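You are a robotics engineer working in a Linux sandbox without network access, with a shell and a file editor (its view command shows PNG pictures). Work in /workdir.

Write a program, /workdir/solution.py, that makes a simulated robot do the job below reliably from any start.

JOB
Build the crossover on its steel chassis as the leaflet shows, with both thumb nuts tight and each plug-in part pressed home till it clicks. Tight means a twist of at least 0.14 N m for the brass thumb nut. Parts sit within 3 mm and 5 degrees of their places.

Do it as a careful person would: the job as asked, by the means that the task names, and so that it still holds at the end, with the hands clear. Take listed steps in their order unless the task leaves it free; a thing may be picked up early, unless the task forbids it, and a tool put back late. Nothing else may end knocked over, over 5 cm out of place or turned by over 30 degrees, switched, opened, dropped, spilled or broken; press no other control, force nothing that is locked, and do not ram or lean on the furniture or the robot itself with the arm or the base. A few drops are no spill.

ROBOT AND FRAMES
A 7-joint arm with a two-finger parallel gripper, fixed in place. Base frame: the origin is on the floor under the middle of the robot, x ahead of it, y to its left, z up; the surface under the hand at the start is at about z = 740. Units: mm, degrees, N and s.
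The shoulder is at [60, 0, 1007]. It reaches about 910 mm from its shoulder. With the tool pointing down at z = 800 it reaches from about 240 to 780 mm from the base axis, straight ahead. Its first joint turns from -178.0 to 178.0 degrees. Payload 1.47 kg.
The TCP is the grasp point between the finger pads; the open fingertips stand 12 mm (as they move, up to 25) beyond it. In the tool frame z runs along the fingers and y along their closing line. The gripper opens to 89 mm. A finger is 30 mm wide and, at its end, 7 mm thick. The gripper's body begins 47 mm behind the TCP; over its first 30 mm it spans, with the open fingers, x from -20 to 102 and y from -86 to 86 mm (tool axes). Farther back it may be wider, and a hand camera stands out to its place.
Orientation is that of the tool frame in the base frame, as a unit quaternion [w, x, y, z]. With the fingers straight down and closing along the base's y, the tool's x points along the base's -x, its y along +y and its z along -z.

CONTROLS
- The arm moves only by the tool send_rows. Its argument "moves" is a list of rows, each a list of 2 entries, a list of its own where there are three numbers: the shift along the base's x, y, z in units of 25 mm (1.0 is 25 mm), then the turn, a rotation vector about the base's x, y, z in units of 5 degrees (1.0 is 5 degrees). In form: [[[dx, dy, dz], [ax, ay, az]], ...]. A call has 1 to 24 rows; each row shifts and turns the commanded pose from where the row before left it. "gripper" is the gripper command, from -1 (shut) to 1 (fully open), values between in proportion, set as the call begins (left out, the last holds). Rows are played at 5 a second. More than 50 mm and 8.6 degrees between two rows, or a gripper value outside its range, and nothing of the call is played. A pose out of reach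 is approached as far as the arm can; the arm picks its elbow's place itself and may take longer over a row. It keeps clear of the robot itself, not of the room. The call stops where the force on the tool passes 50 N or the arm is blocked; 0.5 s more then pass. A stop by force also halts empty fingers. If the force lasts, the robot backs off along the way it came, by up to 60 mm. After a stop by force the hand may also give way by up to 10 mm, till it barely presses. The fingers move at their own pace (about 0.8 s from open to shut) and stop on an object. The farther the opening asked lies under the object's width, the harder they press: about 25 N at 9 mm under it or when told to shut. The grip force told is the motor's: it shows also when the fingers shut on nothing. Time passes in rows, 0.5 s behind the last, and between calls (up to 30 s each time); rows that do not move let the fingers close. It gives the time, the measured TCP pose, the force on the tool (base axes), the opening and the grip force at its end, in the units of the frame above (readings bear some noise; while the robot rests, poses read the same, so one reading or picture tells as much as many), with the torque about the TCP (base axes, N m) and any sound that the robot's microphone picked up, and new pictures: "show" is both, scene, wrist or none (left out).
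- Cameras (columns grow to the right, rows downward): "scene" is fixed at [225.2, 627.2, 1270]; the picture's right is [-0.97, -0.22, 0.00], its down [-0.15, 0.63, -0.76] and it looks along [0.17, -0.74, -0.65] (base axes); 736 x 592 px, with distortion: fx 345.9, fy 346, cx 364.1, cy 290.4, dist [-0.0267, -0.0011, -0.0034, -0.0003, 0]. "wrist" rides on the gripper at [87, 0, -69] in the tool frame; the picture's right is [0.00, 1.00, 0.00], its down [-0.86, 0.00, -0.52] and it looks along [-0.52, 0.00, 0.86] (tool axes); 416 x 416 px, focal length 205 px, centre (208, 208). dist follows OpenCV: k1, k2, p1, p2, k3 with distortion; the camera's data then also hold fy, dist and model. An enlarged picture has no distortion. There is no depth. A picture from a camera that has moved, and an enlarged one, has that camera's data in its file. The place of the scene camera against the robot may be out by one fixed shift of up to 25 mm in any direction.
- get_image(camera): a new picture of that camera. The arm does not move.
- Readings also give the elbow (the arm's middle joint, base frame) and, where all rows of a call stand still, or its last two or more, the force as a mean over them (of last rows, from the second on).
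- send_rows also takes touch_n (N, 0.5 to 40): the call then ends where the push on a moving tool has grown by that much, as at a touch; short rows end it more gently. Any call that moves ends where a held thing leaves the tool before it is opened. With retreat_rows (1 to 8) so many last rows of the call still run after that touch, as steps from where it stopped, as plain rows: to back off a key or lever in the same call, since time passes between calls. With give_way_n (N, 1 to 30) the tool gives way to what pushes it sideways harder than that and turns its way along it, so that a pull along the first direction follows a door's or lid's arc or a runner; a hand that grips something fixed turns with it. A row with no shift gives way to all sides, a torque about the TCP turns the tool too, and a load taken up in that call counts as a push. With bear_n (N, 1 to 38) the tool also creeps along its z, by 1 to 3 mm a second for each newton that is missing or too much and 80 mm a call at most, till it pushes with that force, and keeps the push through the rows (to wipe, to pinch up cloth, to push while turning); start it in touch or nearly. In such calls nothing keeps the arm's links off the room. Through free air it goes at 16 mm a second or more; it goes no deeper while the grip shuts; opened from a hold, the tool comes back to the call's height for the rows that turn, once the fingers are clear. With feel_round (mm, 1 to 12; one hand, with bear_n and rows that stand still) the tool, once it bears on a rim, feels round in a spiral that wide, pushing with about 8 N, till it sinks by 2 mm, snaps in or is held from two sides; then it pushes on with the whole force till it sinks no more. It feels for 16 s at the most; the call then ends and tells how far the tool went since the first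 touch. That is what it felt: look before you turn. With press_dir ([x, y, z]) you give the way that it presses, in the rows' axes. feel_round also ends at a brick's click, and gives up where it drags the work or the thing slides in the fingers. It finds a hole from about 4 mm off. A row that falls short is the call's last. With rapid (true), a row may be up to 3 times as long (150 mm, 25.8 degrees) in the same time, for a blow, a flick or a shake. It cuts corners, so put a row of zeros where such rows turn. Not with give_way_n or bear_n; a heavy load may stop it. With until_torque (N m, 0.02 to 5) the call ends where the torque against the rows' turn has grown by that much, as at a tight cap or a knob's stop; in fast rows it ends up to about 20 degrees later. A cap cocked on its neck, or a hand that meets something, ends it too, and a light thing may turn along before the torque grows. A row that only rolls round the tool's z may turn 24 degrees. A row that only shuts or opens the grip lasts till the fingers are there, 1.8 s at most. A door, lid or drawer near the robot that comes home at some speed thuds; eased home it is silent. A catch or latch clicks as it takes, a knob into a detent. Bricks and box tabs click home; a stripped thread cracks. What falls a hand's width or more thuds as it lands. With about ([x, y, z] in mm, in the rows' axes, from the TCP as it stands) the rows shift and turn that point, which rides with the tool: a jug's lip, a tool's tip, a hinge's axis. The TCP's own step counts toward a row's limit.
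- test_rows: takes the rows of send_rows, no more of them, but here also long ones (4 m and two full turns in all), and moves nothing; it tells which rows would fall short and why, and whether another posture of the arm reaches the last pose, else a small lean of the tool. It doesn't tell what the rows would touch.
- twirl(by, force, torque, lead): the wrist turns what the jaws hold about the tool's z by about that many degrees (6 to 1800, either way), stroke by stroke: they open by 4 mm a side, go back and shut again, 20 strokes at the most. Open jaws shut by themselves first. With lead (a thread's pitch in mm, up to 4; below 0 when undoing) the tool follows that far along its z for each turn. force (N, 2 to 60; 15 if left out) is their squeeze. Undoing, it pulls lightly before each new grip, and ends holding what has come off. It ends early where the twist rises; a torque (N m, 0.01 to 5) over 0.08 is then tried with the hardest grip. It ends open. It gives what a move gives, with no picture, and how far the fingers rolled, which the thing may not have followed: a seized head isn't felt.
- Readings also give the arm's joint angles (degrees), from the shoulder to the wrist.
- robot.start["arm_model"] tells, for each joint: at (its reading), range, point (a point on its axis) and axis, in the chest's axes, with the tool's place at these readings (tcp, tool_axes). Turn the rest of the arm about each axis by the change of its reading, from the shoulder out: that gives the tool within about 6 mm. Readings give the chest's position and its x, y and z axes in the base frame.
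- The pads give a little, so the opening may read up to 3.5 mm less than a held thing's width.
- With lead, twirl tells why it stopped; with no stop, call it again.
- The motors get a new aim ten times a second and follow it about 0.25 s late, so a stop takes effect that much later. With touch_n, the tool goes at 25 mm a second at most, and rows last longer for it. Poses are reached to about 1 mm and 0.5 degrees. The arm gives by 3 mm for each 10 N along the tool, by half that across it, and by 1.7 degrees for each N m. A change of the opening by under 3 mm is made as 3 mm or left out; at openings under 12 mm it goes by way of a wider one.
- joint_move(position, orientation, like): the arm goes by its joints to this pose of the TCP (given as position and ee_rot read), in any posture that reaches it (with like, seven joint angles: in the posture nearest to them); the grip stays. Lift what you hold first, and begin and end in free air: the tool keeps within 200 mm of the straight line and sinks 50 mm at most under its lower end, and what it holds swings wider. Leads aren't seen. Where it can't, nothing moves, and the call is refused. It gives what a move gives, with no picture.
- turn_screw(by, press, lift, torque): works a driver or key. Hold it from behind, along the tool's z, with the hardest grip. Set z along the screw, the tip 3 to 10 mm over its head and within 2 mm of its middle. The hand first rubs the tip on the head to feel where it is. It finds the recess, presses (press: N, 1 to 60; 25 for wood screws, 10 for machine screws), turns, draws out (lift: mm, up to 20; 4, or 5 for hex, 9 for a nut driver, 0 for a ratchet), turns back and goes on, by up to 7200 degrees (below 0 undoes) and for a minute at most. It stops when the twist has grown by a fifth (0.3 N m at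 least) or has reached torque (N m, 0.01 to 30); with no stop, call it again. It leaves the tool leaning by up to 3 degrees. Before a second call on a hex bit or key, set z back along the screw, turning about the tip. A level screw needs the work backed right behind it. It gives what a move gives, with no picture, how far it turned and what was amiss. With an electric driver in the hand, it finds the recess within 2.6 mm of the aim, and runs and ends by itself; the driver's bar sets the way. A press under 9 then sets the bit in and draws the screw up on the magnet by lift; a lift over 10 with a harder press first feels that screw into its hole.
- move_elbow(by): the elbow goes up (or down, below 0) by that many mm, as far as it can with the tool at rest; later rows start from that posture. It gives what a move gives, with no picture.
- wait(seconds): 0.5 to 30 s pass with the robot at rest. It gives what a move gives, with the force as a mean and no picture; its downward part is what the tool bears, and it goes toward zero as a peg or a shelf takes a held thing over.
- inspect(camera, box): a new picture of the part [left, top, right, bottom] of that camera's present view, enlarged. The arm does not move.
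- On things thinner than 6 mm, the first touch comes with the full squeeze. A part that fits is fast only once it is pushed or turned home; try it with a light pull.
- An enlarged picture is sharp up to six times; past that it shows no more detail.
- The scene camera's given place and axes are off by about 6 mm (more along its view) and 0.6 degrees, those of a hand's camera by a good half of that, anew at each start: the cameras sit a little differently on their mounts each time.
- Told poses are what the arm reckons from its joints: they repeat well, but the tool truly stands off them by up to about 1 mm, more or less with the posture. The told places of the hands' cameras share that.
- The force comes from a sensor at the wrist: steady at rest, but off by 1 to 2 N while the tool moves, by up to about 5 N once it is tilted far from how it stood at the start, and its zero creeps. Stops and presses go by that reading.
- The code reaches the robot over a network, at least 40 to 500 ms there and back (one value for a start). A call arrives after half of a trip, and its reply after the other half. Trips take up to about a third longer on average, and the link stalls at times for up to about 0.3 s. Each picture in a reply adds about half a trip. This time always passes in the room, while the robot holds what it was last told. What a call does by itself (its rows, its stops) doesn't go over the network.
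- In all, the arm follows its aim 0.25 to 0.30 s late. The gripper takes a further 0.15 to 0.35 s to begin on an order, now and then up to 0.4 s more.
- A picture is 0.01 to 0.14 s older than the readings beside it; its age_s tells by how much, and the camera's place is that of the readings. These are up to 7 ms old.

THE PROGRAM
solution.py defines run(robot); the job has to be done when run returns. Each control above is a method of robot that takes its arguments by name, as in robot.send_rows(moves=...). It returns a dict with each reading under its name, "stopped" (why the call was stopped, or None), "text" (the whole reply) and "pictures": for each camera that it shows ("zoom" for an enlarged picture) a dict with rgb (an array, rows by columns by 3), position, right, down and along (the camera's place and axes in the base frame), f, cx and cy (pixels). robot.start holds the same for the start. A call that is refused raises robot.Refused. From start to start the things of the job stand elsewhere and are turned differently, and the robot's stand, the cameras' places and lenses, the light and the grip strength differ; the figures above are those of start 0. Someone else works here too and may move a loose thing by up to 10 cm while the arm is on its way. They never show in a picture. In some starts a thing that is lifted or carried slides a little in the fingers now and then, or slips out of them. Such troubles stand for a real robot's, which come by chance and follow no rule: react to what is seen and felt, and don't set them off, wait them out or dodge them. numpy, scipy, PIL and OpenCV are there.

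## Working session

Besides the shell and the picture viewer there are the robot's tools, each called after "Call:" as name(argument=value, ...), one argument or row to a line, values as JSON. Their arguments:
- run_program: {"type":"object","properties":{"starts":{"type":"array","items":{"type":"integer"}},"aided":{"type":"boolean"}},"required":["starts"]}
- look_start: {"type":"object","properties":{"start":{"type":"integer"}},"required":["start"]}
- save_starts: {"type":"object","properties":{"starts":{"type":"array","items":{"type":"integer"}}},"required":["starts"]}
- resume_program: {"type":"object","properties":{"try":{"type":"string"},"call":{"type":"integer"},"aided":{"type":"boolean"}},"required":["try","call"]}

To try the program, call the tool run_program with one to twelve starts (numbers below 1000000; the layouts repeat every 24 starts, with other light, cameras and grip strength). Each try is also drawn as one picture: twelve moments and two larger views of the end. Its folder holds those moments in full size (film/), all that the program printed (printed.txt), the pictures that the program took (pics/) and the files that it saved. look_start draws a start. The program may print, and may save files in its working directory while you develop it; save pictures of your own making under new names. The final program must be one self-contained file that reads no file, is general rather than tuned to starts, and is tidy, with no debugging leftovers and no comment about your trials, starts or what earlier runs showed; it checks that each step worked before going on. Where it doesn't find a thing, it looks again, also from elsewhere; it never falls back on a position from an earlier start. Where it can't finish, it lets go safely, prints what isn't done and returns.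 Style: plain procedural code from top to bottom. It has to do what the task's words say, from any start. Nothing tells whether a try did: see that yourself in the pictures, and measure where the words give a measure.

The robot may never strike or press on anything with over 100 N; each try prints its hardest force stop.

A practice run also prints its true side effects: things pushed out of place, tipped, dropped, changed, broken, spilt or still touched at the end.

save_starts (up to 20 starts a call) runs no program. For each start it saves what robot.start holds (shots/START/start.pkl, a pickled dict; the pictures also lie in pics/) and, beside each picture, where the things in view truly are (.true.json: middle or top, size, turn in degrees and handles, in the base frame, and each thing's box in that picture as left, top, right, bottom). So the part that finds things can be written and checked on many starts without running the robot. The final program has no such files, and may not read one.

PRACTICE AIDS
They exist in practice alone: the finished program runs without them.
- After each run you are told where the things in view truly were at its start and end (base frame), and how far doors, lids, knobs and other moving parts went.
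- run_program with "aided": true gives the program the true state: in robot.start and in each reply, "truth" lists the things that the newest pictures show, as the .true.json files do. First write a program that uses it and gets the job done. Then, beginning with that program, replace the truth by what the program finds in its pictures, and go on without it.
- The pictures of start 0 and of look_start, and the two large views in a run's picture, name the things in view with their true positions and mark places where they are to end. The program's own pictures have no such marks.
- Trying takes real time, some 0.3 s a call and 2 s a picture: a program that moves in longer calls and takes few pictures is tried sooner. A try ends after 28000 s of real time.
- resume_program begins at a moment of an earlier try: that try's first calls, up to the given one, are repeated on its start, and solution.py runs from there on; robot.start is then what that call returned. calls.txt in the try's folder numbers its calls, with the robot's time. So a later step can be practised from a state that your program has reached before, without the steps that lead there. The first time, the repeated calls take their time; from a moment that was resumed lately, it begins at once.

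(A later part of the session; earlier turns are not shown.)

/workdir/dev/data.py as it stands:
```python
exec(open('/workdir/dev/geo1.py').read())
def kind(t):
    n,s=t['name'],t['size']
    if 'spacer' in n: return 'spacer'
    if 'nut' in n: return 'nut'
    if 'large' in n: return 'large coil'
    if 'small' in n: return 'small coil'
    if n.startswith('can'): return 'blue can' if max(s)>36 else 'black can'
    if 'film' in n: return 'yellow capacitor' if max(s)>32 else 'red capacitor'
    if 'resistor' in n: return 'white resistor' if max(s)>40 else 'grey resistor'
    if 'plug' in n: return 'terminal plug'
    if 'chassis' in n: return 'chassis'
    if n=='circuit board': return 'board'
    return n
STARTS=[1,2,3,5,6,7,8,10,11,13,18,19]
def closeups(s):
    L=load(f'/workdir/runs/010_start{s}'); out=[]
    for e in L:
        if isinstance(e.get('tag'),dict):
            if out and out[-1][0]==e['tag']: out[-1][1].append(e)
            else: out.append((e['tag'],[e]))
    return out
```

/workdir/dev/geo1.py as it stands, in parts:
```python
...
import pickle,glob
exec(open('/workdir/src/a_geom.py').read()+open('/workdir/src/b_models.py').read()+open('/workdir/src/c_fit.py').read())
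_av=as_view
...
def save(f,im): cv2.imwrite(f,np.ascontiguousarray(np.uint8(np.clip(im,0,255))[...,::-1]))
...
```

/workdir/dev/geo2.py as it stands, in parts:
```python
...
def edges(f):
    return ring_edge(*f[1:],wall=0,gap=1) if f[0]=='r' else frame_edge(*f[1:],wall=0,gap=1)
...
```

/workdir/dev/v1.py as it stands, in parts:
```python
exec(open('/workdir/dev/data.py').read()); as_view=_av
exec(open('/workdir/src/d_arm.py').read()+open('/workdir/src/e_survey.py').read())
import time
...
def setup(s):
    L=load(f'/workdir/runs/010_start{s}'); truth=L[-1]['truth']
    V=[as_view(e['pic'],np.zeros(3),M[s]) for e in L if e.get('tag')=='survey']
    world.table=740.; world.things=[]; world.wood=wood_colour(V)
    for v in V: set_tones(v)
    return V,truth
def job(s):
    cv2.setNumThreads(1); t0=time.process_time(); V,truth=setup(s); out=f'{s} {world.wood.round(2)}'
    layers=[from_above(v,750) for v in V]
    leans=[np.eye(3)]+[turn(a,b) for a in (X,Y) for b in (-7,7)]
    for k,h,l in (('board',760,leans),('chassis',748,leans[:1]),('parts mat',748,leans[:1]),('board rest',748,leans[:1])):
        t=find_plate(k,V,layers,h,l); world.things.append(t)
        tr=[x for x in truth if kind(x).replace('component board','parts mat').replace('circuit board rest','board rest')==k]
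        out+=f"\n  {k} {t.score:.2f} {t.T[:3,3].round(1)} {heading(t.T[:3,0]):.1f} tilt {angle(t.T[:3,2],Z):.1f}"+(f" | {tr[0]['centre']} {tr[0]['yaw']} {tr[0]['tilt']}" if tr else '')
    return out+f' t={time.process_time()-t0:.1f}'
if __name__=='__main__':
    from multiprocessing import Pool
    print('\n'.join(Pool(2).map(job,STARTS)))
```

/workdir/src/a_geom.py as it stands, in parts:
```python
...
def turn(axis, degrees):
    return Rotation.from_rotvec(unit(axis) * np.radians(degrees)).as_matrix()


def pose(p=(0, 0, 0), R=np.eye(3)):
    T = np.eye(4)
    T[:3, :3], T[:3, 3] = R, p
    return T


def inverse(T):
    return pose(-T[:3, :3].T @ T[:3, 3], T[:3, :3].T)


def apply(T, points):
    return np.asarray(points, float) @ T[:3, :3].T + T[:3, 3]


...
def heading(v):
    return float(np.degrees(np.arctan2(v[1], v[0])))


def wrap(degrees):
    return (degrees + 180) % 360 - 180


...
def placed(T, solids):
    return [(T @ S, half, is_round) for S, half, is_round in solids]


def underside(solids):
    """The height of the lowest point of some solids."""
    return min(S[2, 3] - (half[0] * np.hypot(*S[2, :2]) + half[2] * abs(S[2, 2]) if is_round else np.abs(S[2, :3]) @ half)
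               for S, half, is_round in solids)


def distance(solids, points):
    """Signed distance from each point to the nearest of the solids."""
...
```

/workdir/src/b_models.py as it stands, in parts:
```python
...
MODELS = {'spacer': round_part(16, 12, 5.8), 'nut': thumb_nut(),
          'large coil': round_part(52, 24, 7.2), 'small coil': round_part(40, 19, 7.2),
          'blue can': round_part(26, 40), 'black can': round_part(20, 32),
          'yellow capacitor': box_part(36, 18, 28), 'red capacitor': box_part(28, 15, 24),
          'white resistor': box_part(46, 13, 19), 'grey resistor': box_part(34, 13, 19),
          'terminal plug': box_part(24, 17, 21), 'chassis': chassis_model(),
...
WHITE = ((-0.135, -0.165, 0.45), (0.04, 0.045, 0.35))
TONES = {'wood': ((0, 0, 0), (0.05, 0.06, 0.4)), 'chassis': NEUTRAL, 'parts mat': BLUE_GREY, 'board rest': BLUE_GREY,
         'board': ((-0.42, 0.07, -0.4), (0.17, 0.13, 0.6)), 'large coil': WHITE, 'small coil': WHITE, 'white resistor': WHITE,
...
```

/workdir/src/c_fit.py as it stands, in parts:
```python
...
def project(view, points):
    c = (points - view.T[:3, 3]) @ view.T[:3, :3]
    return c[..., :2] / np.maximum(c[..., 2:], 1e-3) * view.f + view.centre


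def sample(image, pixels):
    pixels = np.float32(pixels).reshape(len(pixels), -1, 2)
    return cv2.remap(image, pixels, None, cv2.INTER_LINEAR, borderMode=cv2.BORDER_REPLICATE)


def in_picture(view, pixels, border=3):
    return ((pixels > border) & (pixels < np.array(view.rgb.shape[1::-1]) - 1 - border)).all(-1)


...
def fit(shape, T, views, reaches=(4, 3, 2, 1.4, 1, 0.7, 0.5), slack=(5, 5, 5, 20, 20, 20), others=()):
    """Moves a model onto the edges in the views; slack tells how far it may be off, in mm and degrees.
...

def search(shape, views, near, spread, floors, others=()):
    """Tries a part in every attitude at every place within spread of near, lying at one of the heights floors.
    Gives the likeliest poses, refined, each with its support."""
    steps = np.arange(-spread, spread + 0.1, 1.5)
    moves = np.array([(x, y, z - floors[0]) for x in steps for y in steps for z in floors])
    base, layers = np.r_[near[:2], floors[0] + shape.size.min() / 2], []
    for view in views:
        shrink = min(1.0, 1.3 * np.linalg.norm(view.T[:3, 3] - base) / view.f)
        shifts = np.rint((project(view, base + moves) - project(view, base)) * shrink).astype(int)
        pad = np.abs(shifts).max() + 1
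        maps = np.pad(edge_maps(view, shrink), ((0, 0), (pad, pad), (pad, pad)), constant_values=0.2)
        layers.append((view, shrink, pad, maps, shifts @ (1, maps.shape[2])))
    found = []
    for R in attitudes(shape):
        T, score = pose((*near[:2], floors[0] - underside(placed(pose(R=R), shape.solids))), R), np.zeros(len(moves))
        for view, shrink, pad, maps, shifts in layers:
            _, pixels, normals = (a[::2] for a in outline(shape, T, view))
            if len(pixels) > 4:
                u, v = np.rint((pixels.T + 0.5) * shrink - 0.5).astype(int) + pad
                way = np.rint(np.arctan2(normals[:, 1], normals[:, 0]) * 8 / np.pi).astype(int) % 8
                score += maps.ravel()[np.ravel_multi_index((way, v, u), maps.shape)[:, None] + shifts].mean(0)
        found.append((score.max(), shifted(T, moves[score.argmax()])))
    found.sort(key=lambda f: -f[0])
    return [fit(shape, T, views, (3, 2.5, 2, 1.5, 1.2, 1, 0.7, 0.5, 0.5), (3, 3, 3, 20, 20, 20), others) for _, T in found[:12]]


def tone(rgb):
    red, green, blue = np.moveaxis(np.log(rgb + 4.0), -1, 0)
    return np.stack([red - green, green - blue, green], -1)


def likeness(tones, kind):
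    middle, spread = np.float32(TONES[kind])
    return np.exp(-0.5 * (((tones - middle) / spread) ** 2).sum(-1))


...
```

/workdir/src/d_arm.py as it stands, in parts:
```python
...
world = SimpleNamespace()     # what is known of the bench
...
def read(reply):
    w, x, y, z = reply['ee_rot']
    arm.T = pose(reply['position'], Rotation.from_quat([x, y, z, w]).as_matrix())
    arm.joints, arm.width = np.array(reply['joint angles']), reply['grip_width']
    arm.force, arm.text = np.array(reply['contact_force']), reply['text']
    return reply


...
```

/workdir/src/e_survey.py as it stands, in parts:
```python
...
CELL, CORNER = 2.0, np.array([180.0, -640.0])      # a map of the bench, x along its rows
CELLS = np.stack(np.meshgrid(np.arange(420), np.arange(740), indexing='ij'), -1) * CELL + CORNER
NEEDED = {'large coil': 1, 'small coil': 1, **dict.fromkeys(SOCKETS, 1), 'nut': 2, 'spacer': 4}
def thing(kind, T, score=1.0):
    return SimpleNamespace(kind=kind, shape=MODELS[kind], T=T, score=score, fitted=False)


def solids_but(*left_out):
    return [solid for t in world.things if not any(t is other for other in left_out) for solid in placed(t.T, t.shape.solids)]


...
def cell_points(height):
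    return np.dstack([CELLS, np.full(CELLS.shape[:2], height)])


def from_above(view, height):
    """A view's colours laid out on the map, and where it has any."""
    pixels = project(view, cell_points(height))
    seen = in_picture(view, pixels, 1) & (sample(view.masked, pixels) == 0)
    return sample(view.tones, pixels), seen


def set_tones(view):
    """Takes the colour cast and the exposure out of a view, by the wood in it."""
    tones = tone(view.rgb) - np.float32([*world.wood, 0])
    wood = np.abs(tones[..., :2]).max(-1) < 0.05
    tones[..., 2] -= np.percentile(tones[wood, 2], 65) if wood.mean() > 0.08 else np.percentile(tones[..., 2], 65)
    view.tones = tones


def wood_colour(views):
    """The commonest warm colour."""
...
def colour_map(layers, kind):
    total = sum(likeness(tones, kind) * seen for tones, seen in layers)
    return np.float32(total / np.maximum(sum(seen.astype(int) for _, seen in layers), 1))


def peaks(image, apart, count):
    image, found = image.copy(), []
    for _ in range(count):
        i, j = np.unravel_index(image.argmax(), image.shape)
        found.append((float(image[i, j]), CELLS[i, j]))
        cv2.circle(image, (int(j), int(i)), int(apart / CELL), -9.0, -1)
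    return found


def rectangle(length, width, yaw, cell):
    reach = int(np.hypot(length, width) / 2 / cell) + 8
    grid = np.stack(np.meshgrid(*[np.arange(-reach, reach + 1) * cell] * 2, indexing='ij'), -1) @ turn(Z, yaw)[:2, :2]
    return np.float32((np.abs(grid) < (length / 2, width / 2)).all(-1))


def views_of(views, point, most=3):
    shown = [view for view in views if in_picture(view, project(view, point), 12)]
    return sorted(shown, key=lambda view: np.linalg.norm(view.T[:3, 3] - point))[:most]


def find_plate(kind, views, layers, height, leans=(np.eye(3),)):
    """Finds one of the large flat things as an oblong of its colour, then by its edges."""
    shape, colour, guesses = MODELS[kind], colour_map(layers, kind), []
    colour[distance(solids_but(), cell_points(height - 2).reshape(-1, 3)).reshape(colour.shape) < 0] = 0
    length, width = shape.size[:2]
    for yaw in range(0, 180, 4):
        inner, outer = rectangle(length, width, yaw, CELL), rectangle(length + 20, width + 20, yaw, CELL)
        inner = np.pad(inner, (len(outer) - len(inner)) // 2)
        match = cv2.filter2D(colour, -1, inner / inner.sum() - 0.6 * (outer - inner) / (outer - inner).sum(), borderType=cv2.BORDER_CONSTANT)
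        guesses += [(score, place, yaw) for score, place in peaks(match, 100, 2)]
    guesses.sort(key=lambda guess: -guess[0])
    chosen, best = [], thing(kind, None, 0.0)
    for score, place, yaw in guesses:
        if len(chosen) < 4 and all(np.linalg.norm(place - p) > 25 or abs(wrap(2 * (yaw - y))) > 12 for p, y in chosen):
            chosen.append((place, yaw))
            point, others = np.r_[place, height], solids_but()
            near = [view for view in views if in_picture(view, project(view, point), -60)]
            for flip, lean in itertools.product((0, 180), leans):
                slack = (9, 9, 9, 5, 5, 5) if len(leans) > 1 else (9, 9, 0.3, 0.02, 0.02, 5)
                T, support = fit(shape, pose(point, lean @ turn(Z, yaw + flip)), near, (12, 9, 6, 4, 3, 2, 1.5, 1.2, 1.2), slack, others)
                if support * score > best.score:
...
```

```bash
cd /workdir && python3 - <<'E'
s=open('src/e_survey.py').read()
i=s.index('def peaks(')
s=s[:i]+'''def peaks(image, apart, count):
    """The highest places of a map, which may be a coarser one."""
    image, found, step = image.copy(), [], len(CELLS) // len(image)
    for _ in range(count):
        i, j = np.unravel_index(image.argmax(), image.shape)
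        found.append((float(image[i, j]), CELLS[i * step, j * step]))
        cv2.circle(image, (int(j), int(i)), int(apart / CELL / step), -9.0, -1)
    return found


def oblong(length, width, yaw, cell):
    grid = np.stack(np.meshgrid(*[np.arange(-200, 201, cell)] * 2, indexing='ij'), -1) @ turn(Z, yaw)[:2, :2]
    return np.float32((np.abs(grid) < (length / 2, width / 2)).all(-1))


def footprints(things, margin):
    covered = np.zeros(CELLS.shape[:2], np.uint8)
    for t in things:
        corners = apply(t.T, [(x, y, 0) * (t.shape.size / 2 + margin) for x in (-1, 1) for y in (-1, 1)])
        cv2.fillConvexPoly(covered, cv2.convexHull(np.int32(np.rint((corners[:, 1::-1] - CORNER[::-1]) / CELL))), 1)
    return covered > 0


def find_plate(kind, views, layers, height):
    """Finds one of the large flat things as an oblong of its colour, then by its edges."""
    shape, others, guesses = MODELS[kind], solids_but(), []
    colour = (colour_map(layers, kind) * ~footprints(world.things, 0))[::2, ::2]
    for yaw in range(0, 180, 4):
        inner = oblong(*shape.size[:2], yaw, 2 * CELL)
        border = oblong(*shape.size[:2] + 20, yaw, 2 * CELL) - inner
        match = cv2.filter2D(colour, -1, inner / inner.sum() - 0.6 * border / border.sum(), borderType=cv2.BORDER_CONSTANT)
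        guesses += [(score, place, yaw) for score, place in peaks(match, 100, 2)]
    guesses.sort(key=lambda guess: -guess[0])
    leans, slack = [np.eye(3)], (9, 9, 0.3, 0.02, 0.02, 5)
    if kind == 'board':
        leans, slack = leans + [turn(axis, by) for axis in (X, Y) for by in (-7, 7)], (9, 9, 9, 5, 5, 5)
    tried, best = [], thing(kind, None, 0.0)
    for score, place, yaw in guesses:
        if len(tried) == 4 or score * 0.6 < best.score:
            break
        if all(np.linalg.norm(place - p) > 25 or abs(wrap(2 * (yaw - y))) > 12 for p, y in tried):
            tried.append((place, yaw))
            near = views_of(views, np.r_[place, height], 4)
            for flip, lean in itertools.product((0, 180), leans):
                T = pose((*place, height), lean @ turn(Z, yaw + flip))
                T, support = fit(shape, T, near, (12, 9, 6, 4, 3, 2, 1.5, 1.2, 1.2), slack, others)
                if support * score > best.score:
                    best = thing(kind, T, support * score)
    return best


def views_of(views, point, most):
    shown = [view for view in views if in_picture(view, project(view, point), -20)]
    return sorted(shown, key=lambda view: np.linalg.norm(view.T[:3, 3] - point))[:most]


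def map_clutter(layers):
    """Whatever is neither bench nor part of the job; it is taken to rise steeply from its border."""
    wood = np.max([likeness(tones, 'wood') * seen for tones, seen in layers], 0) > 0.3
    plates = footprints([t for t in world.things if t.kind not in NEEDED], 8)
    other = cv2.morphologyEx(np.uint8(~wood & ~plates), cv2.MORPH_OPEN, np.ones((35, 35), np.uint8))
    world.inside = cv2.distanceTransform(other, cv2.DIST_L2, 3) * CELL
    world.outside = cv2.distanceTransform(1 - other, cv2.DIST_L2, 3) * CELL


def floors_near(point):
    """The heights at which something near a point may lie."""
    floors = [world.table]
    for t in world.things:
        if t.kind not in NEEDED and (np.abs(apply(inverse(t.T), point))[:2] < t.shape.size[:2] / 2 + 15).all():
            floors.append(apply(t.T, apply(inverse(t.T), point) * (1, 1, 0))[2])
    return floors


def colour_match(kind, T, views):
    shape = MODELS[kind]
    points = apply(T, [np.array(p) * shape.size * 0.26 for p in itertools.product((-1, 0, 1), repeat=3)])
    shares = [likeness(sample(view.tones, project(view, points))[:, 0], kind).mean() for view in views]
    return float(np.max(shares) + np.mean(shares)) / 2


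def recognise(kind, views, near, spread, others):
    """The likeliest pose of a part near a place, scored by its edges and its colour."""
    fits = search(MODELS[kind], views, near, spread, floors_near(near), others)
    return max((thing(kind, T, support * colour_match(kind, T, views) ** 0.5) for T, support in fits), key=lambda t: t.score)


def blobs(kind, layers, count):
    """Where there are patches of a part's colour and size."""
    blur, strength = np.sort(MODELS[kind].size)[1:].mean() / 3.2 / CELL, []
    for tones, seen in layers:
        colour = likeness(tones, kind) * seen
        strength.append((cv2.GaussianBlur(colour, (0, 0), blur) - cv2.GaussianBlur(colour, (0, 0), 2.2 * blur)) * seen)
    return peaks(np.max(strength, 0) * (world.inside < 12), 20, count)


def stands_free(part):
    """Whether a part lies on something, and not inside it."""
    solids = placed(part.T, part.shape.solids)
    core = apply(part.T, [np.array(p) * part.shape.size * 0.2 for p in itertools.product((-1, 1), repeat=3)])
    firm = [solid for t in world.things if t is not part for solid in placed(t.T, t.shape.solids[:1 if t.kind == 'board rest' else None])]
    return distance(firm, core).min() > 0 and -5 < underside(solids) - world.table < max(floors_near(part.T[:3, 3])) - world.table + 8


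def find_parts(wanted, views):
    """Adds loose parts to what is known; wanted tells how many there should be of each kind."""
    layers, others, found = [from_above(view, world.table + 15) for view in views], solids_but(), []
    for kind, count in wanted.items():
        for strength, place in blobs(kind, layers, count + 5):
            point = np.r_[place, world.table + 15]
            near = views_of(views, point, 3)
            if strength > 0.04 and near:
                found.append(recognise(kind, near, point, 10.5, others))
    wanted = dict(wanted)
    for part in sorted(found, key=lambda t: -t.score):
        if wanted[part.kind] and part.score > 0.15 and stands_free(part):
            wanted[part.kind] -= 1
            world.things.append(part)
    return found
'''
open('src/e_survey.py','w').write(s)
s=open('dev/v1.py').read()
s=s[:s.index('def job')]+'''
def job(s):
    cv2.setNumThreads(1); t0=time.process_time(); V,truth=setup(s); out=f'{s}'
    layers=[from_above(v,750) for v in V]
    for k,h in (('board',760),('chassis',748),('parts mat',748),('board rest',748)):
        t=find_plate(k,V,layers,h); world.things.append(t); out+=f' {t.score:.2f}'
        tr=[x for x in truth if kind(x)==k]
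        if tr and (np.linalg.norm(t.T[:2,3]-tr[0]['centre'][:2])>5 or abs(wrap(heading(t.T[:3,0])-tr[0]['yaw']))>2): out+=' BAD '+k
    map_clutter(layers); t1=time.process_time()
    found=find_parts(NEEDED,V); out+=f' t={t1-t0:.1f},{time.process_time()-t1:.1f}\\n  '
    def true(t): return [x for x in truth if kind(x)==t.kind and np.linalg.norm(t.T[:3,3]-x['centre'])<9]
    for t in world.things[4:]:
        out+=f' {t.kind[:6]} {t.score:.2f}'+('' if true(t) else f' FALSE{t.T[:3,3].round()}')
    for x in truth:
        if kind(x) in NEEDED and not any(x in true(t) for t in world.things[4:]): out+=f'\\n   MISSED {kind(x)} {x["centre"]} {[round(t.score,2) for t in found if x in true(t)]}'
    out+='\\n   next: '+' '.join(f'{t.kind[:6]} {t.score:.2f}{t.T[:3,3].round()}' for t in sorted(found,key=lambda t:-t.score) if not true(t) and stands_free(t) and t.score>0.17)
    im=np.zeros(CELLS.shape[:2]+(3,),np.float32)
    for v in V[::-1]:
        px=project(v,cell_points(745)); ok=in_picture(v,px); im[ok]=sample(v.rgb,px)[ok]
    im[(world.inside>0)&(world.inside<4)]=(255,0,255)
    return out,cv2.resize(im[::-1,::-1],None,fx=0.5,fy=0.5,interpolation=cv2.INTER_AREA)
if __name__=='__main__':
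    from multiprocessing import Pool
    R=Pool(2).map(job,STARTS); print('\\n'.join(r[0] for r in R))
    save('/tmp/m.png',np.vstack([np.hstack([r[1] for r in R[i:i+4]]) for i in (0,4,8)]))
'''
open('dev/v1.py','w').write(s)
E
export OMP_NUM_THREADS=1 OPENBLAS_NUM_THREADS=1; time python3 dev/v1.py
```

```text
1 0.18 0.28 0.16 0.21 t=9.7,46.7
   termin 0.56 FALSE[582. 448. 753.] large  0.55 nut 0.51 red ca 0.51 FALSE[536. 444. 748.] yellow 0.50 small  0.47 grey r 0.47 FALSE[629. 471. 761.] spacer 0.45 white  0.45 blue c 0.39 spacer 0.34 black  0.33 nut 0.33 spacer 0.23 FALSE[ 909. -126.  748.] spacer 0.22 FALSE[894. 280. 751.]
   MISSED red capacitor [677.0, -101.0, 755.0] [np.float64(0.37), np.float64(0.29), np.float64(0.35)]
   MISSED grey resistor [733.0, -192.0, 754.0] [np.float64(0.43)]
   MISSED terminal plug [670.0, -171.0, 756.0] [np.float64(0.47)]
   MISSED terminal plug [624.0, -100.0, 756.0] []
   next: termin 0.56[582. 448. 753.] red ca 0.51[536. 444. 748.] grey r 0.47[629. 471. 761.] large  0.38[907.  33. 765.] white  0.33[912.  39. 764.] spacer 0.23[ 909. -126.  748.] spacer 0.22[894. 280. 751.] nut 0.22[581. 361. 751.] red ca 0.21[914. 213. 759.] spacer 0.21[931. 285. 749.] small  0.20[918. 173. 756.] blue c 0.20[ 520. -322.  764.] small  0.19[910.  41. 760.] large  0.19[922. 167. 762.] red ca 0.19[915. 214. 758.] spacer 0.17[901. -86. 749.]
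2 0.20 0.31 0.18 0.17 t=9.1,49.2
   small  0.66 large  0.62 grey r 0.56 yellow 0.53 white  0.51 red ca 0.49 black  0.44 spacer 0.43 spacer 0.42 blue c 0.36 termin 0.33 spacer 0.25 FALSE[839.  95. 749.] spacer 0.21 FALSE[828. -93. 751.] nut 0.21 FALSE[611. 247. 756.]
   MISSED spacer [500.0, 254.0, 746.0] []
   MISSED nut [785.0, -365.0, 754.0] [np.float64(0.62)]
   MISSED nut [701.0, -355.0, 754.0] [np.float64(0.75)]
   next: black  0.40[ 862. -456.  756.] grey r 0.39[703. 330. 754.] black  0.32[ 725. -429.  756.] blue c 0.25[579. 256. 761.] spacer 0.25[839.  95. 749.] spacer 0.21[828. -93. 751.] nut 0.21[611. 247. 756.] spacer 0.20[832.  72. 749.]
3 0.27 0.30 0.46 0.18 t=3.6,50.1
   termin 0.60 nut 0.57 grey r 0.56 FALSE[674. 428. 755.] red ca 0.55 large  0.47 yellow 0.47 blue c 0.45 spacer 0.45 black  0.44 nut 0.42 small  0.39 spacer 0.39 spacer 0.33 FALSE[526. -73. 749.] white  0.32 FALSE[548. 198. 774.] spacer 0.31 FALSE[929. 411. 748.]
   MISSED white resistor [541.0, -75.0, 754.0] []
   MISSED grey resistor [612.0, -83.0, 754.0] [np.float64(0.45), np.float64(0.28)]
   MISSED spacer [605.0, 418.0, 754.0] []
   next: grey r 0.56[674. 428. 755.] red ca 0.53[697. 519. 757.] termin 0.45[681. 478. 758.] spacer 0.33[526. -73. 749.] white  0.32[548. 198. 774.] spacer 0.31[929. 411. 748.] spacer 0.29[848.  90. 751.] spacer 0.29[844. 257. 750.] white  0.28[547. 145. 765.] spacer 0.25[837. 442. 750.] yellow 0.25[595. 513. 782.] spacer 0.24[557. -78. 759.] spacer 0.23[922. 446. 750.] nut 0.20[923. 278. 749.] black  0.20[ 545. -294.  756.] black  0.18[ 837. -233.  748.] black  0.17[ 694. -234.  754.]
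5 0.31 0.26 0.40 0.11 t=4.4,48.5
   large  0.78 spacer 0.73 spacer 0.72 spacer 0.68 grey r 0.68 FALSE[669. 361. 753.] spacer 0.67 white  0.65 nut 0.65 red ca 0.60 small  0.59 nut 0.53 yellow 0.48 blue c 0.44 termin 0.42 FALSE[ 626. -183.  753.] black  0.42
   MISSED grey resistor [564.0, -213.0, 754.0] [np.float64(0.45)]
   next: grey r 0.68[669. 361. 753.] white  0.43[863. -83. 764.] termin 0.42[ 626. -183.  753.] black  0.39[ 533. -362.  755.] black  0.36[ 826. -345.  755.] spacer 0.33[845. -94. 749.] small  0.30[862. -82. 761.] white  0.30[887. -90. 763.] large  0.28[867. -80. 766.] spacer 0.28[854. 302. 749.] black  0.26[ 860. -390.  759.] black  0.26[ 866. -413.  755.] grey r 0.25[746. 524. 759.] small  0.24[921.  65. 760.] large  0.22[868.  70. 767.] nut 0.21[933. 141. 747.] black  0.21[ 680. -344.  761.] large  0.20[891.  57. 769.] large  0.20[880. -82. 765.] spacer 0.18[859.  87. 750.] nut 0.17[903.   2. 748.]
6 0.29 0.26 0.37 0.32 t=3.9,53.2
   large  0.83 nut 0.72 yellow 0.66 nut 0.63 small  0.62 termin 0.59 spacer 0.56 red ca 0.55 spacer 0.52 FALSE[925. 424. 750.] grey r 0.49 FALSE[518. 583. 747.] black  0.42 spacer 0.37 FALSE[854.   6. 749.] blue c 0.35 FALSE[526. 446. 759.] spacer 0.31 FALSE[854. 401. 748.]
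   MISSED blue can [670.0, 20.0, 768.0] [np.float64(0.34), np.float64(0.19)]
   MISSED white resistor [595.0, -137.0, 754.0] [np.float64(0.57)]
   MISSED grey resistor [529.0, -78.0, 749.0] [np.float64(0.48)]
   MISSED spacer [580.0, 485.0, 754.0] []
   next: spacer 0.52[925. 424. 750.] grey r 0.49[518. 583. 747.] spacer 0.37[854.   6. 749.] blue c 0.35[526. 446. 759.] spacer 0.31[854. 401. 748.] spacer 0.28[ 599. -123.  753.] spacer 0.27[853.  87. 751.] black  0.27[ 862. -449.  755.] spacer 0.26[852.  58. 752.] spacer 0.26[ 593. -155.  752.] black  0.25[ 524. -244.  759.] small  0.24[ 595. -136.  759.] spacer 0.22[847. 273. 750.] black  0.20[ 615. -235.  751.] grey r 0.18[740. 620. 756.] red ca 0.18[877. 334. 757.] black  0.17[ 691. -235.  751.]
7 0.16 0.26 0.18 0.18 t=7.9,51.3
   white  0.68 large  0.61 yellow 0.59 termin 0.57 FALSE[627. 451. 752.] nut 0.52 spacer 0.50 spacer 0.50 small  0.49 spacer 0.45 red ca 0.41 nut 0.40 blue c 0.39 black  0.37 spacer 0.25 FALSE[843. 274. 748.] grey r 0.19 FALSE[785.  74. 759.]
   MISSED grey resistor [681.0, -50.0, 754.0] [np.float64(0.41)]
   MISSED terminal plug [536.0, -86.0, 754.0] [np.float64(0.47)]
   MISSED spacer [523.0, 467.0, 746.0] []
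   next: termin 0.57[627. 451. 752.] yellow 0.41[598. 530. 753.] blue c 0.31[645. 551. 764.] white  0.25[914. 235. 751.] spacer 0.25[843. 274. 748.] black  0.24[ 527. -301.  750.] termin 0.20[672. 467. 754.] small  0.19[850.  87. 760.] grey r 0.19[785.  74. 759.] nut 0.18[920. 167. 748.]
8 0.24 0.27 0.31 0.19 t=5.4,51.2
   white  0.72 FALSE[734. 557. 756.] yellow 0.55 nut 0.48 termin 0.46 FALSE[681. 563. 754.] grey r 0.46 FALSE[728. 586. 754.] spacer 0.45 red ca 0.45 spacer 0.43 large  0.43 spacer 0.41 blue c 0.33 black  0.29 nut 0.25 FALSE[685. 471. 757.] small  0.23 FALSE[909.  44. 759.] spacer 0.22 FALSE[898. 440. 751.]
   MISSED small coil [762.0, -127.0, 757.0] []
   MISSED nut [849.0, -215.0, 751.0] [np.float64(0.24)]
   MISSED white resistor [717.0, -202.0, 754.0] []
   MISSED grey resistor [574.0, -46.0, 746.0] [np.float64(0.42)]
   MISSED terminal plug [612.0, -193.0, 756.0] [np.float64(0.36)]
   next: white  0.72[734. 557. 756.] termin 0.46[681. 563. 754.] grey r 0.46[728. 586. 754.] blue c 0.31[655. 462. 759.] nut 0.25[685. 471. 757.] red ca 0.24[915. 369. 757.] grey r 0.24[793. 574. 757.] grey r 0.24[581. -52. 758.] small  0.23[909.  44. 759.] spacer 0.22[898. 440. 751.] black  0.21[ 596. -302.  759.]
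10 0.21 0.32 0.52 0.20 t=4.6,48.0
   small  0.69 nut 0.68 large  0.66 white  0.64 termin 0.64 FALSE[544. 346. 755.] red ca 0.63 grey r 0.54 nut 0.49 black  0.44 blue c 0.44 yellow 0.42 spacer 0.34 FALSE[820. 189. 750.] spacer 0.23 FALSE[877. 356. 750.] spacer 0.23 FALSE[813. 357. 748.] spacer 0.22 FALSE[907. 387. 751.]
   MISSED terminal plug [563.0, -258.0, 756.0] [np.float64(0.52)]
   next: termin 0.64[544. 346. 755.] blue c 0.37[647. 338. 756.] grey r 0.36[518. 386. 753.] spacer 0.34[820. 189. 750.] black  0.25[ 868. -407.  750.] spacer 0.23[877. 356. 750.] spacer 0.23[813. 357. 748.] spacer 0.22[907. 387. 751.] grey r 0.22[489.  25. 767.] spacer 0.20[809.  89. 751.] black  0.20[ 864. -448.  756.] nut 0.17[887. 207. 753.]
11 0.24 0.32 0.40 0.25 t=6.0,47.1
   spacer 0.65 yellow 0.61 grey r 0.60 FALSE[647. 442. 756.] termin 0.57 FALSE[600. 461. 757.] large  0.57 red ca 0.51 white  0.51 small  0.47 nut 0.46 spacer 0.46 black  0.37 nut 0.37 blue c 0.35 spacer 0.32 FALSE[924. 412. 748.] spacer 0.30 FALSE[868. 383. 750.]
   MISSED grey resistor [660.0, -76.0, 754.0] [np.float64(0.46)]
   MISSED terminal plug [539.0, -40.0, 755.0] [np.float64(0.53)]
   next: grey r 0.60[647. 442. 756.] termin 0.57[600. 461. 757.] white  0.35[916. -12. 762.] spacer 0.32[924. 412. 748.] spacer 0.30[868. 383. 750.] spacer 0.25[852. 100. 752.] large  0.25[903.  -8. 764.] small  0.25[867.  -1. 760.] large  0.21[878.   6. 765.] small  0.21[902. -10. 759.] red ca 0.21[882. 322. 761.] large  0.20[869.  -4. 763.] termin 0.20[918. 350. 752.] large  0.19[887.  -5. 764.] spacer 0.18[871. 280. 748.] small  0.18[909.   9. 758.] spacer 0.17[910. 287. 750.]
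13 0.26 0.35 0.43 0.21 t=4.3,48.2
   small  0.66 nut 0.65 spacer 0.64 spacer 0.62 termin 0.60 FALSE[641. 401. 754.] nut 0.60 large  0.60 spacer 0.58 spacer 0.55 yellow 0.54 red ca 0.51 grey r 0.50 blue c 0.50 white  0.49 black  0.46 FALSE[ 536. -363.  755.]
   MISSED black can [690.0, -110.0, 758.0] [np.float64(0.42)]
   next: termin 0.60[641. 401. 754.] termin 0.49[ 530. -226.  749.] black  0.46[ 536. -363.  755.] blue c 0.40[711. 482. 761.] white  0.34[ 899. -129.  765.] spacer 0.34[860. 264. 750.] black  0.32[ 825. -344.  755.] yellow 0.31[656. 491. 777.] spacer 0.27[858.  78. 750.] large  0.25[ 883. -122.  766.] large  0.25[ 874. -118.  768.] spacer 0.24[919. 276. 747.] white  0.22[ 899. -108.  765.] large  0.19[ 887. -120.  766.] small  0.18[ 875. -120.  759.] small  0.17[ 886. -120.  761.]
18 0.24 0.23 0.35 0.33 t=4.1,48.5
   termin 0.75 FALSE[518. 428. 748.] white  0.54 large  0.52 yellow 0.49 grey r 0.47 red ca 0.47 nut 0.43 spacer 0.42 small  0.40 spacer 0.39 black  0.36 blue c 0.35 nut 0.32 spacer 0.25 FALSE[818.  57. 752.] spacer 0.24 FALSE[819.  96. 751.]
   MISSED terminal plug [551.0, -135.0, 756.0] [np.float64(0.41)]
   next: termin 0.75[518. 428. 748.] grey r 0.44[481. 390. 746.] black  0.26[ 872. -257.  750.] spacer 0.25[818.  57. 752.] spacer 0.24[819.  96. 751.] termin 0.21[922. 390. 754.] nut 0.18[896. 293. 752.] spacer 0.18[823. 265. 750.] spacer 0.18[881. 462. 748.] grey r 0.17[753. 620. 757.]
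19 0.16 0.19 0.28 0.11 t=8.6,46.7
   termin 0.71 FALSE[706. 450. 761.] white  0.54 spacer 0.52 large  0.46 spacer 0.43 red ca 0.42 FALSE[704. 493. 762.] grey r 0.39 nut 0.39 yellow 0.38 spacer 0.38 black  0.36 spacer 0.35 small  0.32 nut 0.32 blue c 0.29 FALSE[612. 498. 760.]
   MISSED blue can [720.0, -30.0, 768.0] [np.float64(0.29)]
   MISSED red capacitor [697.0, -184.0, 755.0] [np.float64(0.37), np.float64(0.3)]
   next: termin 0.71[706. 450. 761.] red ca 0.42[704. 493. 762.] white  0.36[919. -74. 766.] blue c 0.29[612. 498. 760.] termin 0.29[ 626. -172.  763.] black  0.28[ 888. -283.  748.] small  0.26[913.  73. 759.] small  0.26[919. -70. 759.] blue c 0.24[724. -24. 760.] black  0.23[ 745. -282.  748.] grey r 0.21[711. 401. 784.] black  0.21[ 593. -301.  761.] black  0.20[ 916. -294.  748.] red ca 0.19[925.  -6. 754.] red ca 0.17[ 699. -174.  756.] spacer 0.17[ 863. -134.  747.]
real	5m36.337s
user	10m57.246s
sys	0m6.668s
```

View /tmp/m.png

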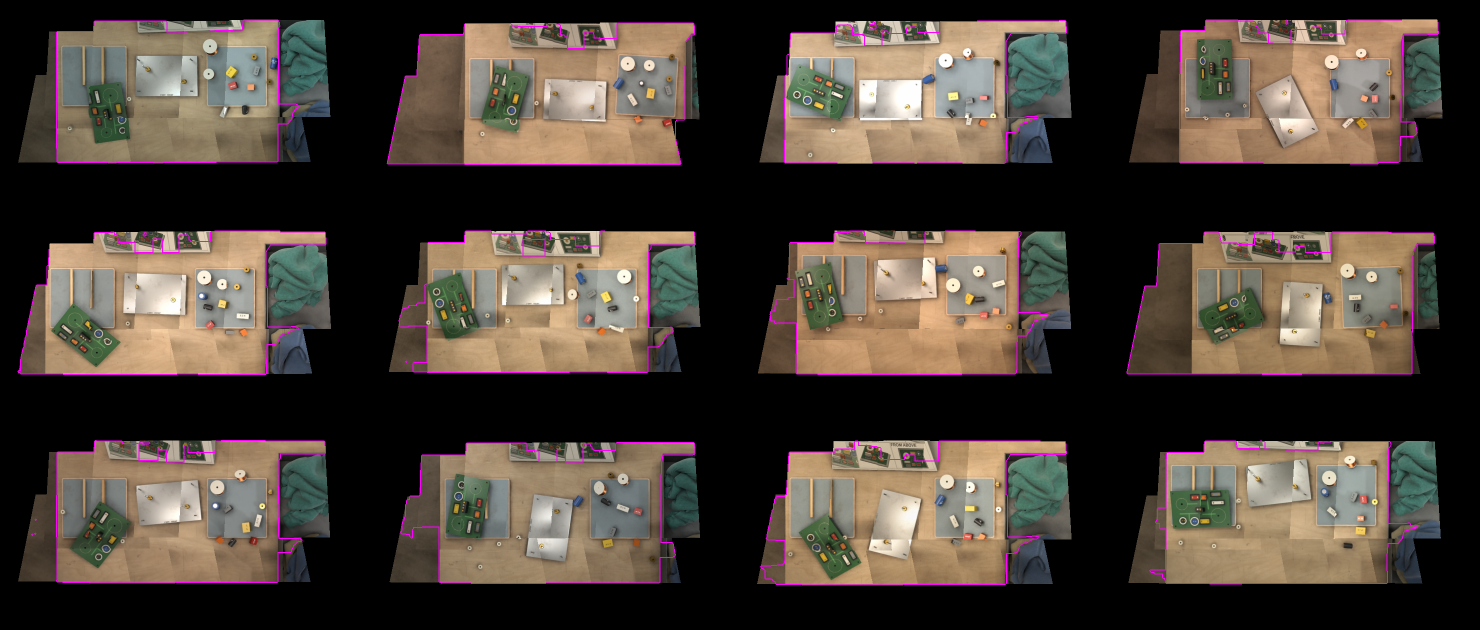

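```bash
cd /workdir && python3 - <<'E'
import re
s=open('src/e_survey.py').read()
def sub(name,new):
    global s
    m=re.search(r'^def '+name+r'\(.*?(?=^def |\Z)',s,re.S|re.M); s=s[:m.start()]+new.strip('\n')+'\n\n\n'+s[m.end():]
sub('set_tones','''
def set_tones(view):
    """Takes the colour cast and the exposure out of a view, by the wood in it; glare counts as white."""
    tones = tone(view.rgb) - np.float32([*world.wood, 0])
    wood = np.abs(tones[..., :2]).max(-1) < 0.05
    tones[..., 2] -= np.percentile(tones[wood, 2] if wood.mean() > 0.08 else tones[..., 2], 88) - 0.1
    tones[(view.rgb > (245, 232, 200)).all(-1), :2] = (-0.135, -0.18)
    view.tones = tones
''')
sub('map_clutter','''
def map_clutter(layers):
    """Maps how far each place lies inside or outside whatever is neither bench nor part of the job."""
    wood = np.max([likeness(tones, 'wood') * seen for tones, seen in layers], 0) > 0.3
    wood = cv2.morphologyEx(np.uint8(wood), cv2.MORPH_OPEN, np.ones((7, 7), np.uint8))
    _, patch, stats, _ = cv2.connectedComponentsWithStats(wood | footprints([t for t in world.things if t.kind not in NEEDED], 10))
    bench = np.uint8(patch == 1 + stats[1:, cv2.CC_STAT_AREA].argmax())
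    other = cv2.morphologyEx(1 - bench, cv2.MORPH_OPEN, np.ones((37, 37), np.uint8))
    world.inside = cv2.distanceTransform(other, cv2.DIST_L2, 3) * CELL
    world.outside = cv2.distanceTransform(1 - other, cv2.DIST_L2, 3) * CELL
''')
sub('floors_near','''
def floors_near(point):
    """The heights at which something near a point may lie."""
    floors, covered = [world.table], world.table
    for t in world.things:
        if t.kind not in NEEDED:
            local = apply(inverse(t.T), point) * (1, 1, 0)
            within, height = (t.shape.size / 2 - np.abs(local))[:2].min(), apply(t.T, local)[2]
            floors += [height] * bool(within > -15)
            covered = max(covered, height * (within > 12))
    return sorted({round(height) for height in floors if height >= covered})
''')
sub('recognise','''
def recognise(kind, views, near, spread, z_slack):
    """The likeliest pose of a part near a place, scored by its edges and its colour."""
    fits = search(MODELS[kind], views, near, spread, floors_near(near), z_slack)
    return max((thing(kind, T, support * colour_match(kind, T, views) ** 0.5) for T, support in fits), key=lambda t: t.score)
''')
sub('stands_free','''
def stands_free(part):
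    """Whether a part lies clear of the things known."""
    core = apply(part.T, [np.array(p) * part.shape.size * 0.2 for p in itertools.product((-1, 1), repeat=3)])
    firm = [solid for t in world.things if t is not part for solid in placed(t.T, t.shape.solids[:1 if t.kind == 'board rest' else None])]
    return distance(firm, core).min() > 0
''')
sub('find_parts','''
def find_parts(wanted, views, left_out):
    """Adds loose parts to what is known; wanted tells how many of each kind, left_out where not to look."""
    layers, found = [from_above(view, world.table + 15) for view in views], []
    for kind, count in wanted.items():
        clear_cases = 0
        for strength, place in blobs(kind, layers, ~left_out & (world.inside < 8), count + 6):
            if strength < 0.04 or clear_cases == count:
                break
            point = np.r_[place, world.table + 15]
            part = recognise(kind, views_of(views, point, 2), point, 10.5, 0.25)
            if part.score > 0.2 and stands_free(part) and all(t.kind != kind or np.linalg.norm(t.T - part.T) > 8 for t in found):
                found.append(part)
                clear_cases += part.score > 0.4
    wanted = dict(wanted)
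    for part in sorted(found, key=lambda t: -t.score):
        if wanted[part.kind] and stands_free(part):
            wanted[part.kind] -= 1
            world.things.append(part)
    return found
''')
s=s.replace("def blobs(kind, layers, count):","def blobs(kind, layers, allowed, count):").replace("np.max(strength, 0) * (world.inside < 12)","np.max(strength, 0) * allowed")
open('src/e_survey.py','w').write(s.rstrip()+'\n')
s=open('src/c_fit.py').read()
s=s.replace("def search(shape, views, near, spread, floors, others=()):","def search(shape, views, near, spread, floors, z_slack):")
s=s.replace("(3, 3, 3, 20, 20, 20), others) for _, T in found[:12]]","(3, 3, z_slack, 20, 20, 20)) for _, T in found[:10]]")
open('src/c_fit.py','w').write(s)
s=open('src/b_models.py').read().replace("'wood': ((0, 0, 0), (0.05, 0.06, 0.4))","'wood': ((0, 0, 0), (0.05, 0.06, 0.35))"); open('src/b_models.py','w').write(s)
s=open('dev/v1.py').read()
s=s.replace("find_parts(NEEDED,V)","find_parts(NEEDED,V,footprints(world.things[:1],-4))").replace("""out+=f' {t.kind[:6]} {t.score:.2f}'+('' if true(t) else f' FALSE{t.T[:3,3].round()}')""","""out+='' if true(t) and t.score>0.33 else f' {t.kind} {t.score:.2f}'+('' if true(t) else f' FALSE{t.T[:3,3].round()}')""").replace("t={t1-t0:.1f},{time.process_time()-t1:.1f}\\n  '","t={t1-t0:.1f},{time.process_time()-t1:.1f}'").replace("[round(t.score,2) for t in found","[round(float(t.score),2) for t in found").replace("'\\n   next: '","' next: '").replace("t.score>0.17","t.score>0.25")
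open('dev/v1.py','w').write(s)
E
export OMP_NUM_THREADS=1 OPENBLAS_NUM_THREADS=1; time python3 dev/v1.py
```

```text
1 0.18 0.28 0.16 0.21 t=9.2,11.5 black can 0.34 FALSE[ 582. -143.  763.] spacer 0.21 FALSE[893.  97. 750.] spacer 0.21 FALSE[897. 272. 750.]
   MISSED black can [582.0, -144.0, 754.0] []
   MISSED terminal plug [624.0, -100.0, 756.0] [] next: black  0.34[ 582. -143.  763.]
2 0.20 0.33 0.18 0.18 t=9.2,13.1 blue can 0.31 spacer 0.27 FALSE[832.  68. 750.] grey resistor 0.26 FALSE[ 666. -355.  757.] spacer 0.22 FALSE[835. 259. 750.]
   MISSED spacer [500.0, 254.0, 746.0] []
   MISSED nut [785.0, -365.0, 754.0] []
   MISSED grey resistor [657.0, -352.0, 754.0] [] next: black  0.34[ 865. -455.  759.] black  0.31[ 725. -429.  755.] spacer 0.27[832.  68. 750.] grey r 0.26[ 666. -355.  757.] black  0.26[ 753. -427.  759.]
3 0.27 0.31 0.46 0.18 t=3.6,10.0 spacer 0.34 FALSE[851.  48. 750.] spacer 0.33 FALSE[849.  90. 750.]
   MISSED spacer [605.0, 418.0, 754.0] [] next: spacer 0.34[851.  48. 750.] spacer 0.33[849.  90. 750.] spacer 0.33[844. 257. 750.] spacer 0.27[837. 442. 750.] spacer 0.27[848. 135. 750.]
5 0.31 0.29 0.40 0.11 t=4.1,11.9 terminal plug 0.44 FALSE[ 625. -183.  755.] spacer 0.35 FALSE[849. 111. 750.] red capacitor 0.32 spacer 0.31 FALSE[849.  89. 750.]
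   MISSED spacer [547.0, 454.0, 754.0] []
   MISSED spacer [580.0, 529.0, 754.0] []
   MISSED nut [724.0, -276.0, 754.0] [] next: termin 0.44[ 625. -183.  755.] spacer 0.35[849. 111. 750.] spacer 0.31[849.  89. 750.] spacer 0.31[853. 250. 750.] spacer 0.31[844. -86. 750.] spacer 0.28[854. 302. 750.]
6 0.29 0.27 0.37 0.32 t=3.9,10.2 spacer 0.37 FALSE[854.   6. 750.] spacer 0.31 FALSE[853. 278. 750.] spacer 0.30 FALSE[906. 428. 750.]
   MISSED spacer [580.0, 485.0, 754.0] [] next: spacer 0.37[854.   6. 750.] white  0.37[609. 112. 772.] spacer 0.31[853. 278. 750.] spacer 0.30[906. 428. 750.] spacer 0.29[854. 401. 750.] spacer 0.28[854.  58. 750.] white  0.25[687. 332. 756.]
7 0.16 0.28 0.18 0.18 t=7.3,12.6 spacer 0.36 FALSE[842. 277. 750.] blue can 0.32 red capacitor 0.31 black can 0.25 FALSE[ 854. -283.  759.]
   MISSED black can [625.0, -137.0, 758.0] [0.24]
   MISSED spacer [523.0, 467.0, 746.0] [] next: spacer 0.36[842. 277. 750.] black  0.25[ 854. -283.  759.]
8 0.24 0.28 0.31 0.19 t=5.4,15.9 blue can 0.33 terminal plug 0.32 black can 0.23 spacer 0.20 FALSE[922.  26. 748.]
   MISSED nut [849.0, -215.0, 751.0] [] next: 
10 0.23 0.33 0.52 0.20 t=4.4,9.7 spacer 0.48 FALSE[813.   8. 750.] spacer 0.47 FALSE[813.  27. 750.] spacer 0.44 FALSE[813.  67. 750.] spacer 0.36 FALSE[813. -38. 750.]
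   MISSED nut [769.0, -321.0, 754.0] [] next: spacer 0.48[813.   8. 750.] spacer 0.47[813.  27. 750.] spacer 0.44[813.  67. 750.] spacer 0.36[813. -38. 750.] spacer 0.35[821. 189. 750.] spacer 0.30[813. 162. 750.]
11 0.24 0.32 0.39 0.25 t=5.7,11.5 spacer 0.35 FALSE[925. 411. 750.] nut 0.32 spacer 0.32 FALSE[868. 385. 750.] black can 0.28 next: spacer 0.35[925. 411. 750.] white  0.34[907. -11. 764.] spacer 0.32[868. 385. 750.] spacer 0.30[866. 334. 750.] spacer 0.30[853.  99. 750.] spacer 0.27[862. 280. 750.] black  0.26[ 858. -284.  759.]
13 0.26 0.35 0.43 0.21 t=4.2,8.4 terminal plug 0.47 FALSE[ 530. -226.  752.] next: termin 0.47[ 530. -226.  752.]
18 0.24 0.26 0.35 0.33 t=5.0,14.1 black can 0.31 spacer 0.29 FALSE[825. 267. 750.] nut 0.29 spacer 0.20 FALSE[879. 464. 748.]
   MISSED spacer [549.0, 414.0, 754.0] [] next: spacer 0.29[825. 267. 750.]
19 0.16 0.19 0.28 0.11 t=8.5,16.4 spacer 0.46 FALSE[592. 323. 755.] spacer 0.38 FALSE[919. 317. 750.] terminal plug 0.32 FALSE[ 625. -172.  760.] nut 0.27 small coil 0.27
   MISSED spacer [517.0, 419.0, 746.0] [0.37]
   MISSED spacer [592.0, 319.0, 746.0] [] next: spacer 0.46[592. 323. 755.] spacer 0.38[919. 317. 750.] black  0.33[ 916. -288.  759.] termin 0.32[ 625. -172.  760.]
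real	2m4.867s
user	3m35.135s
sys	0m3.618s
```

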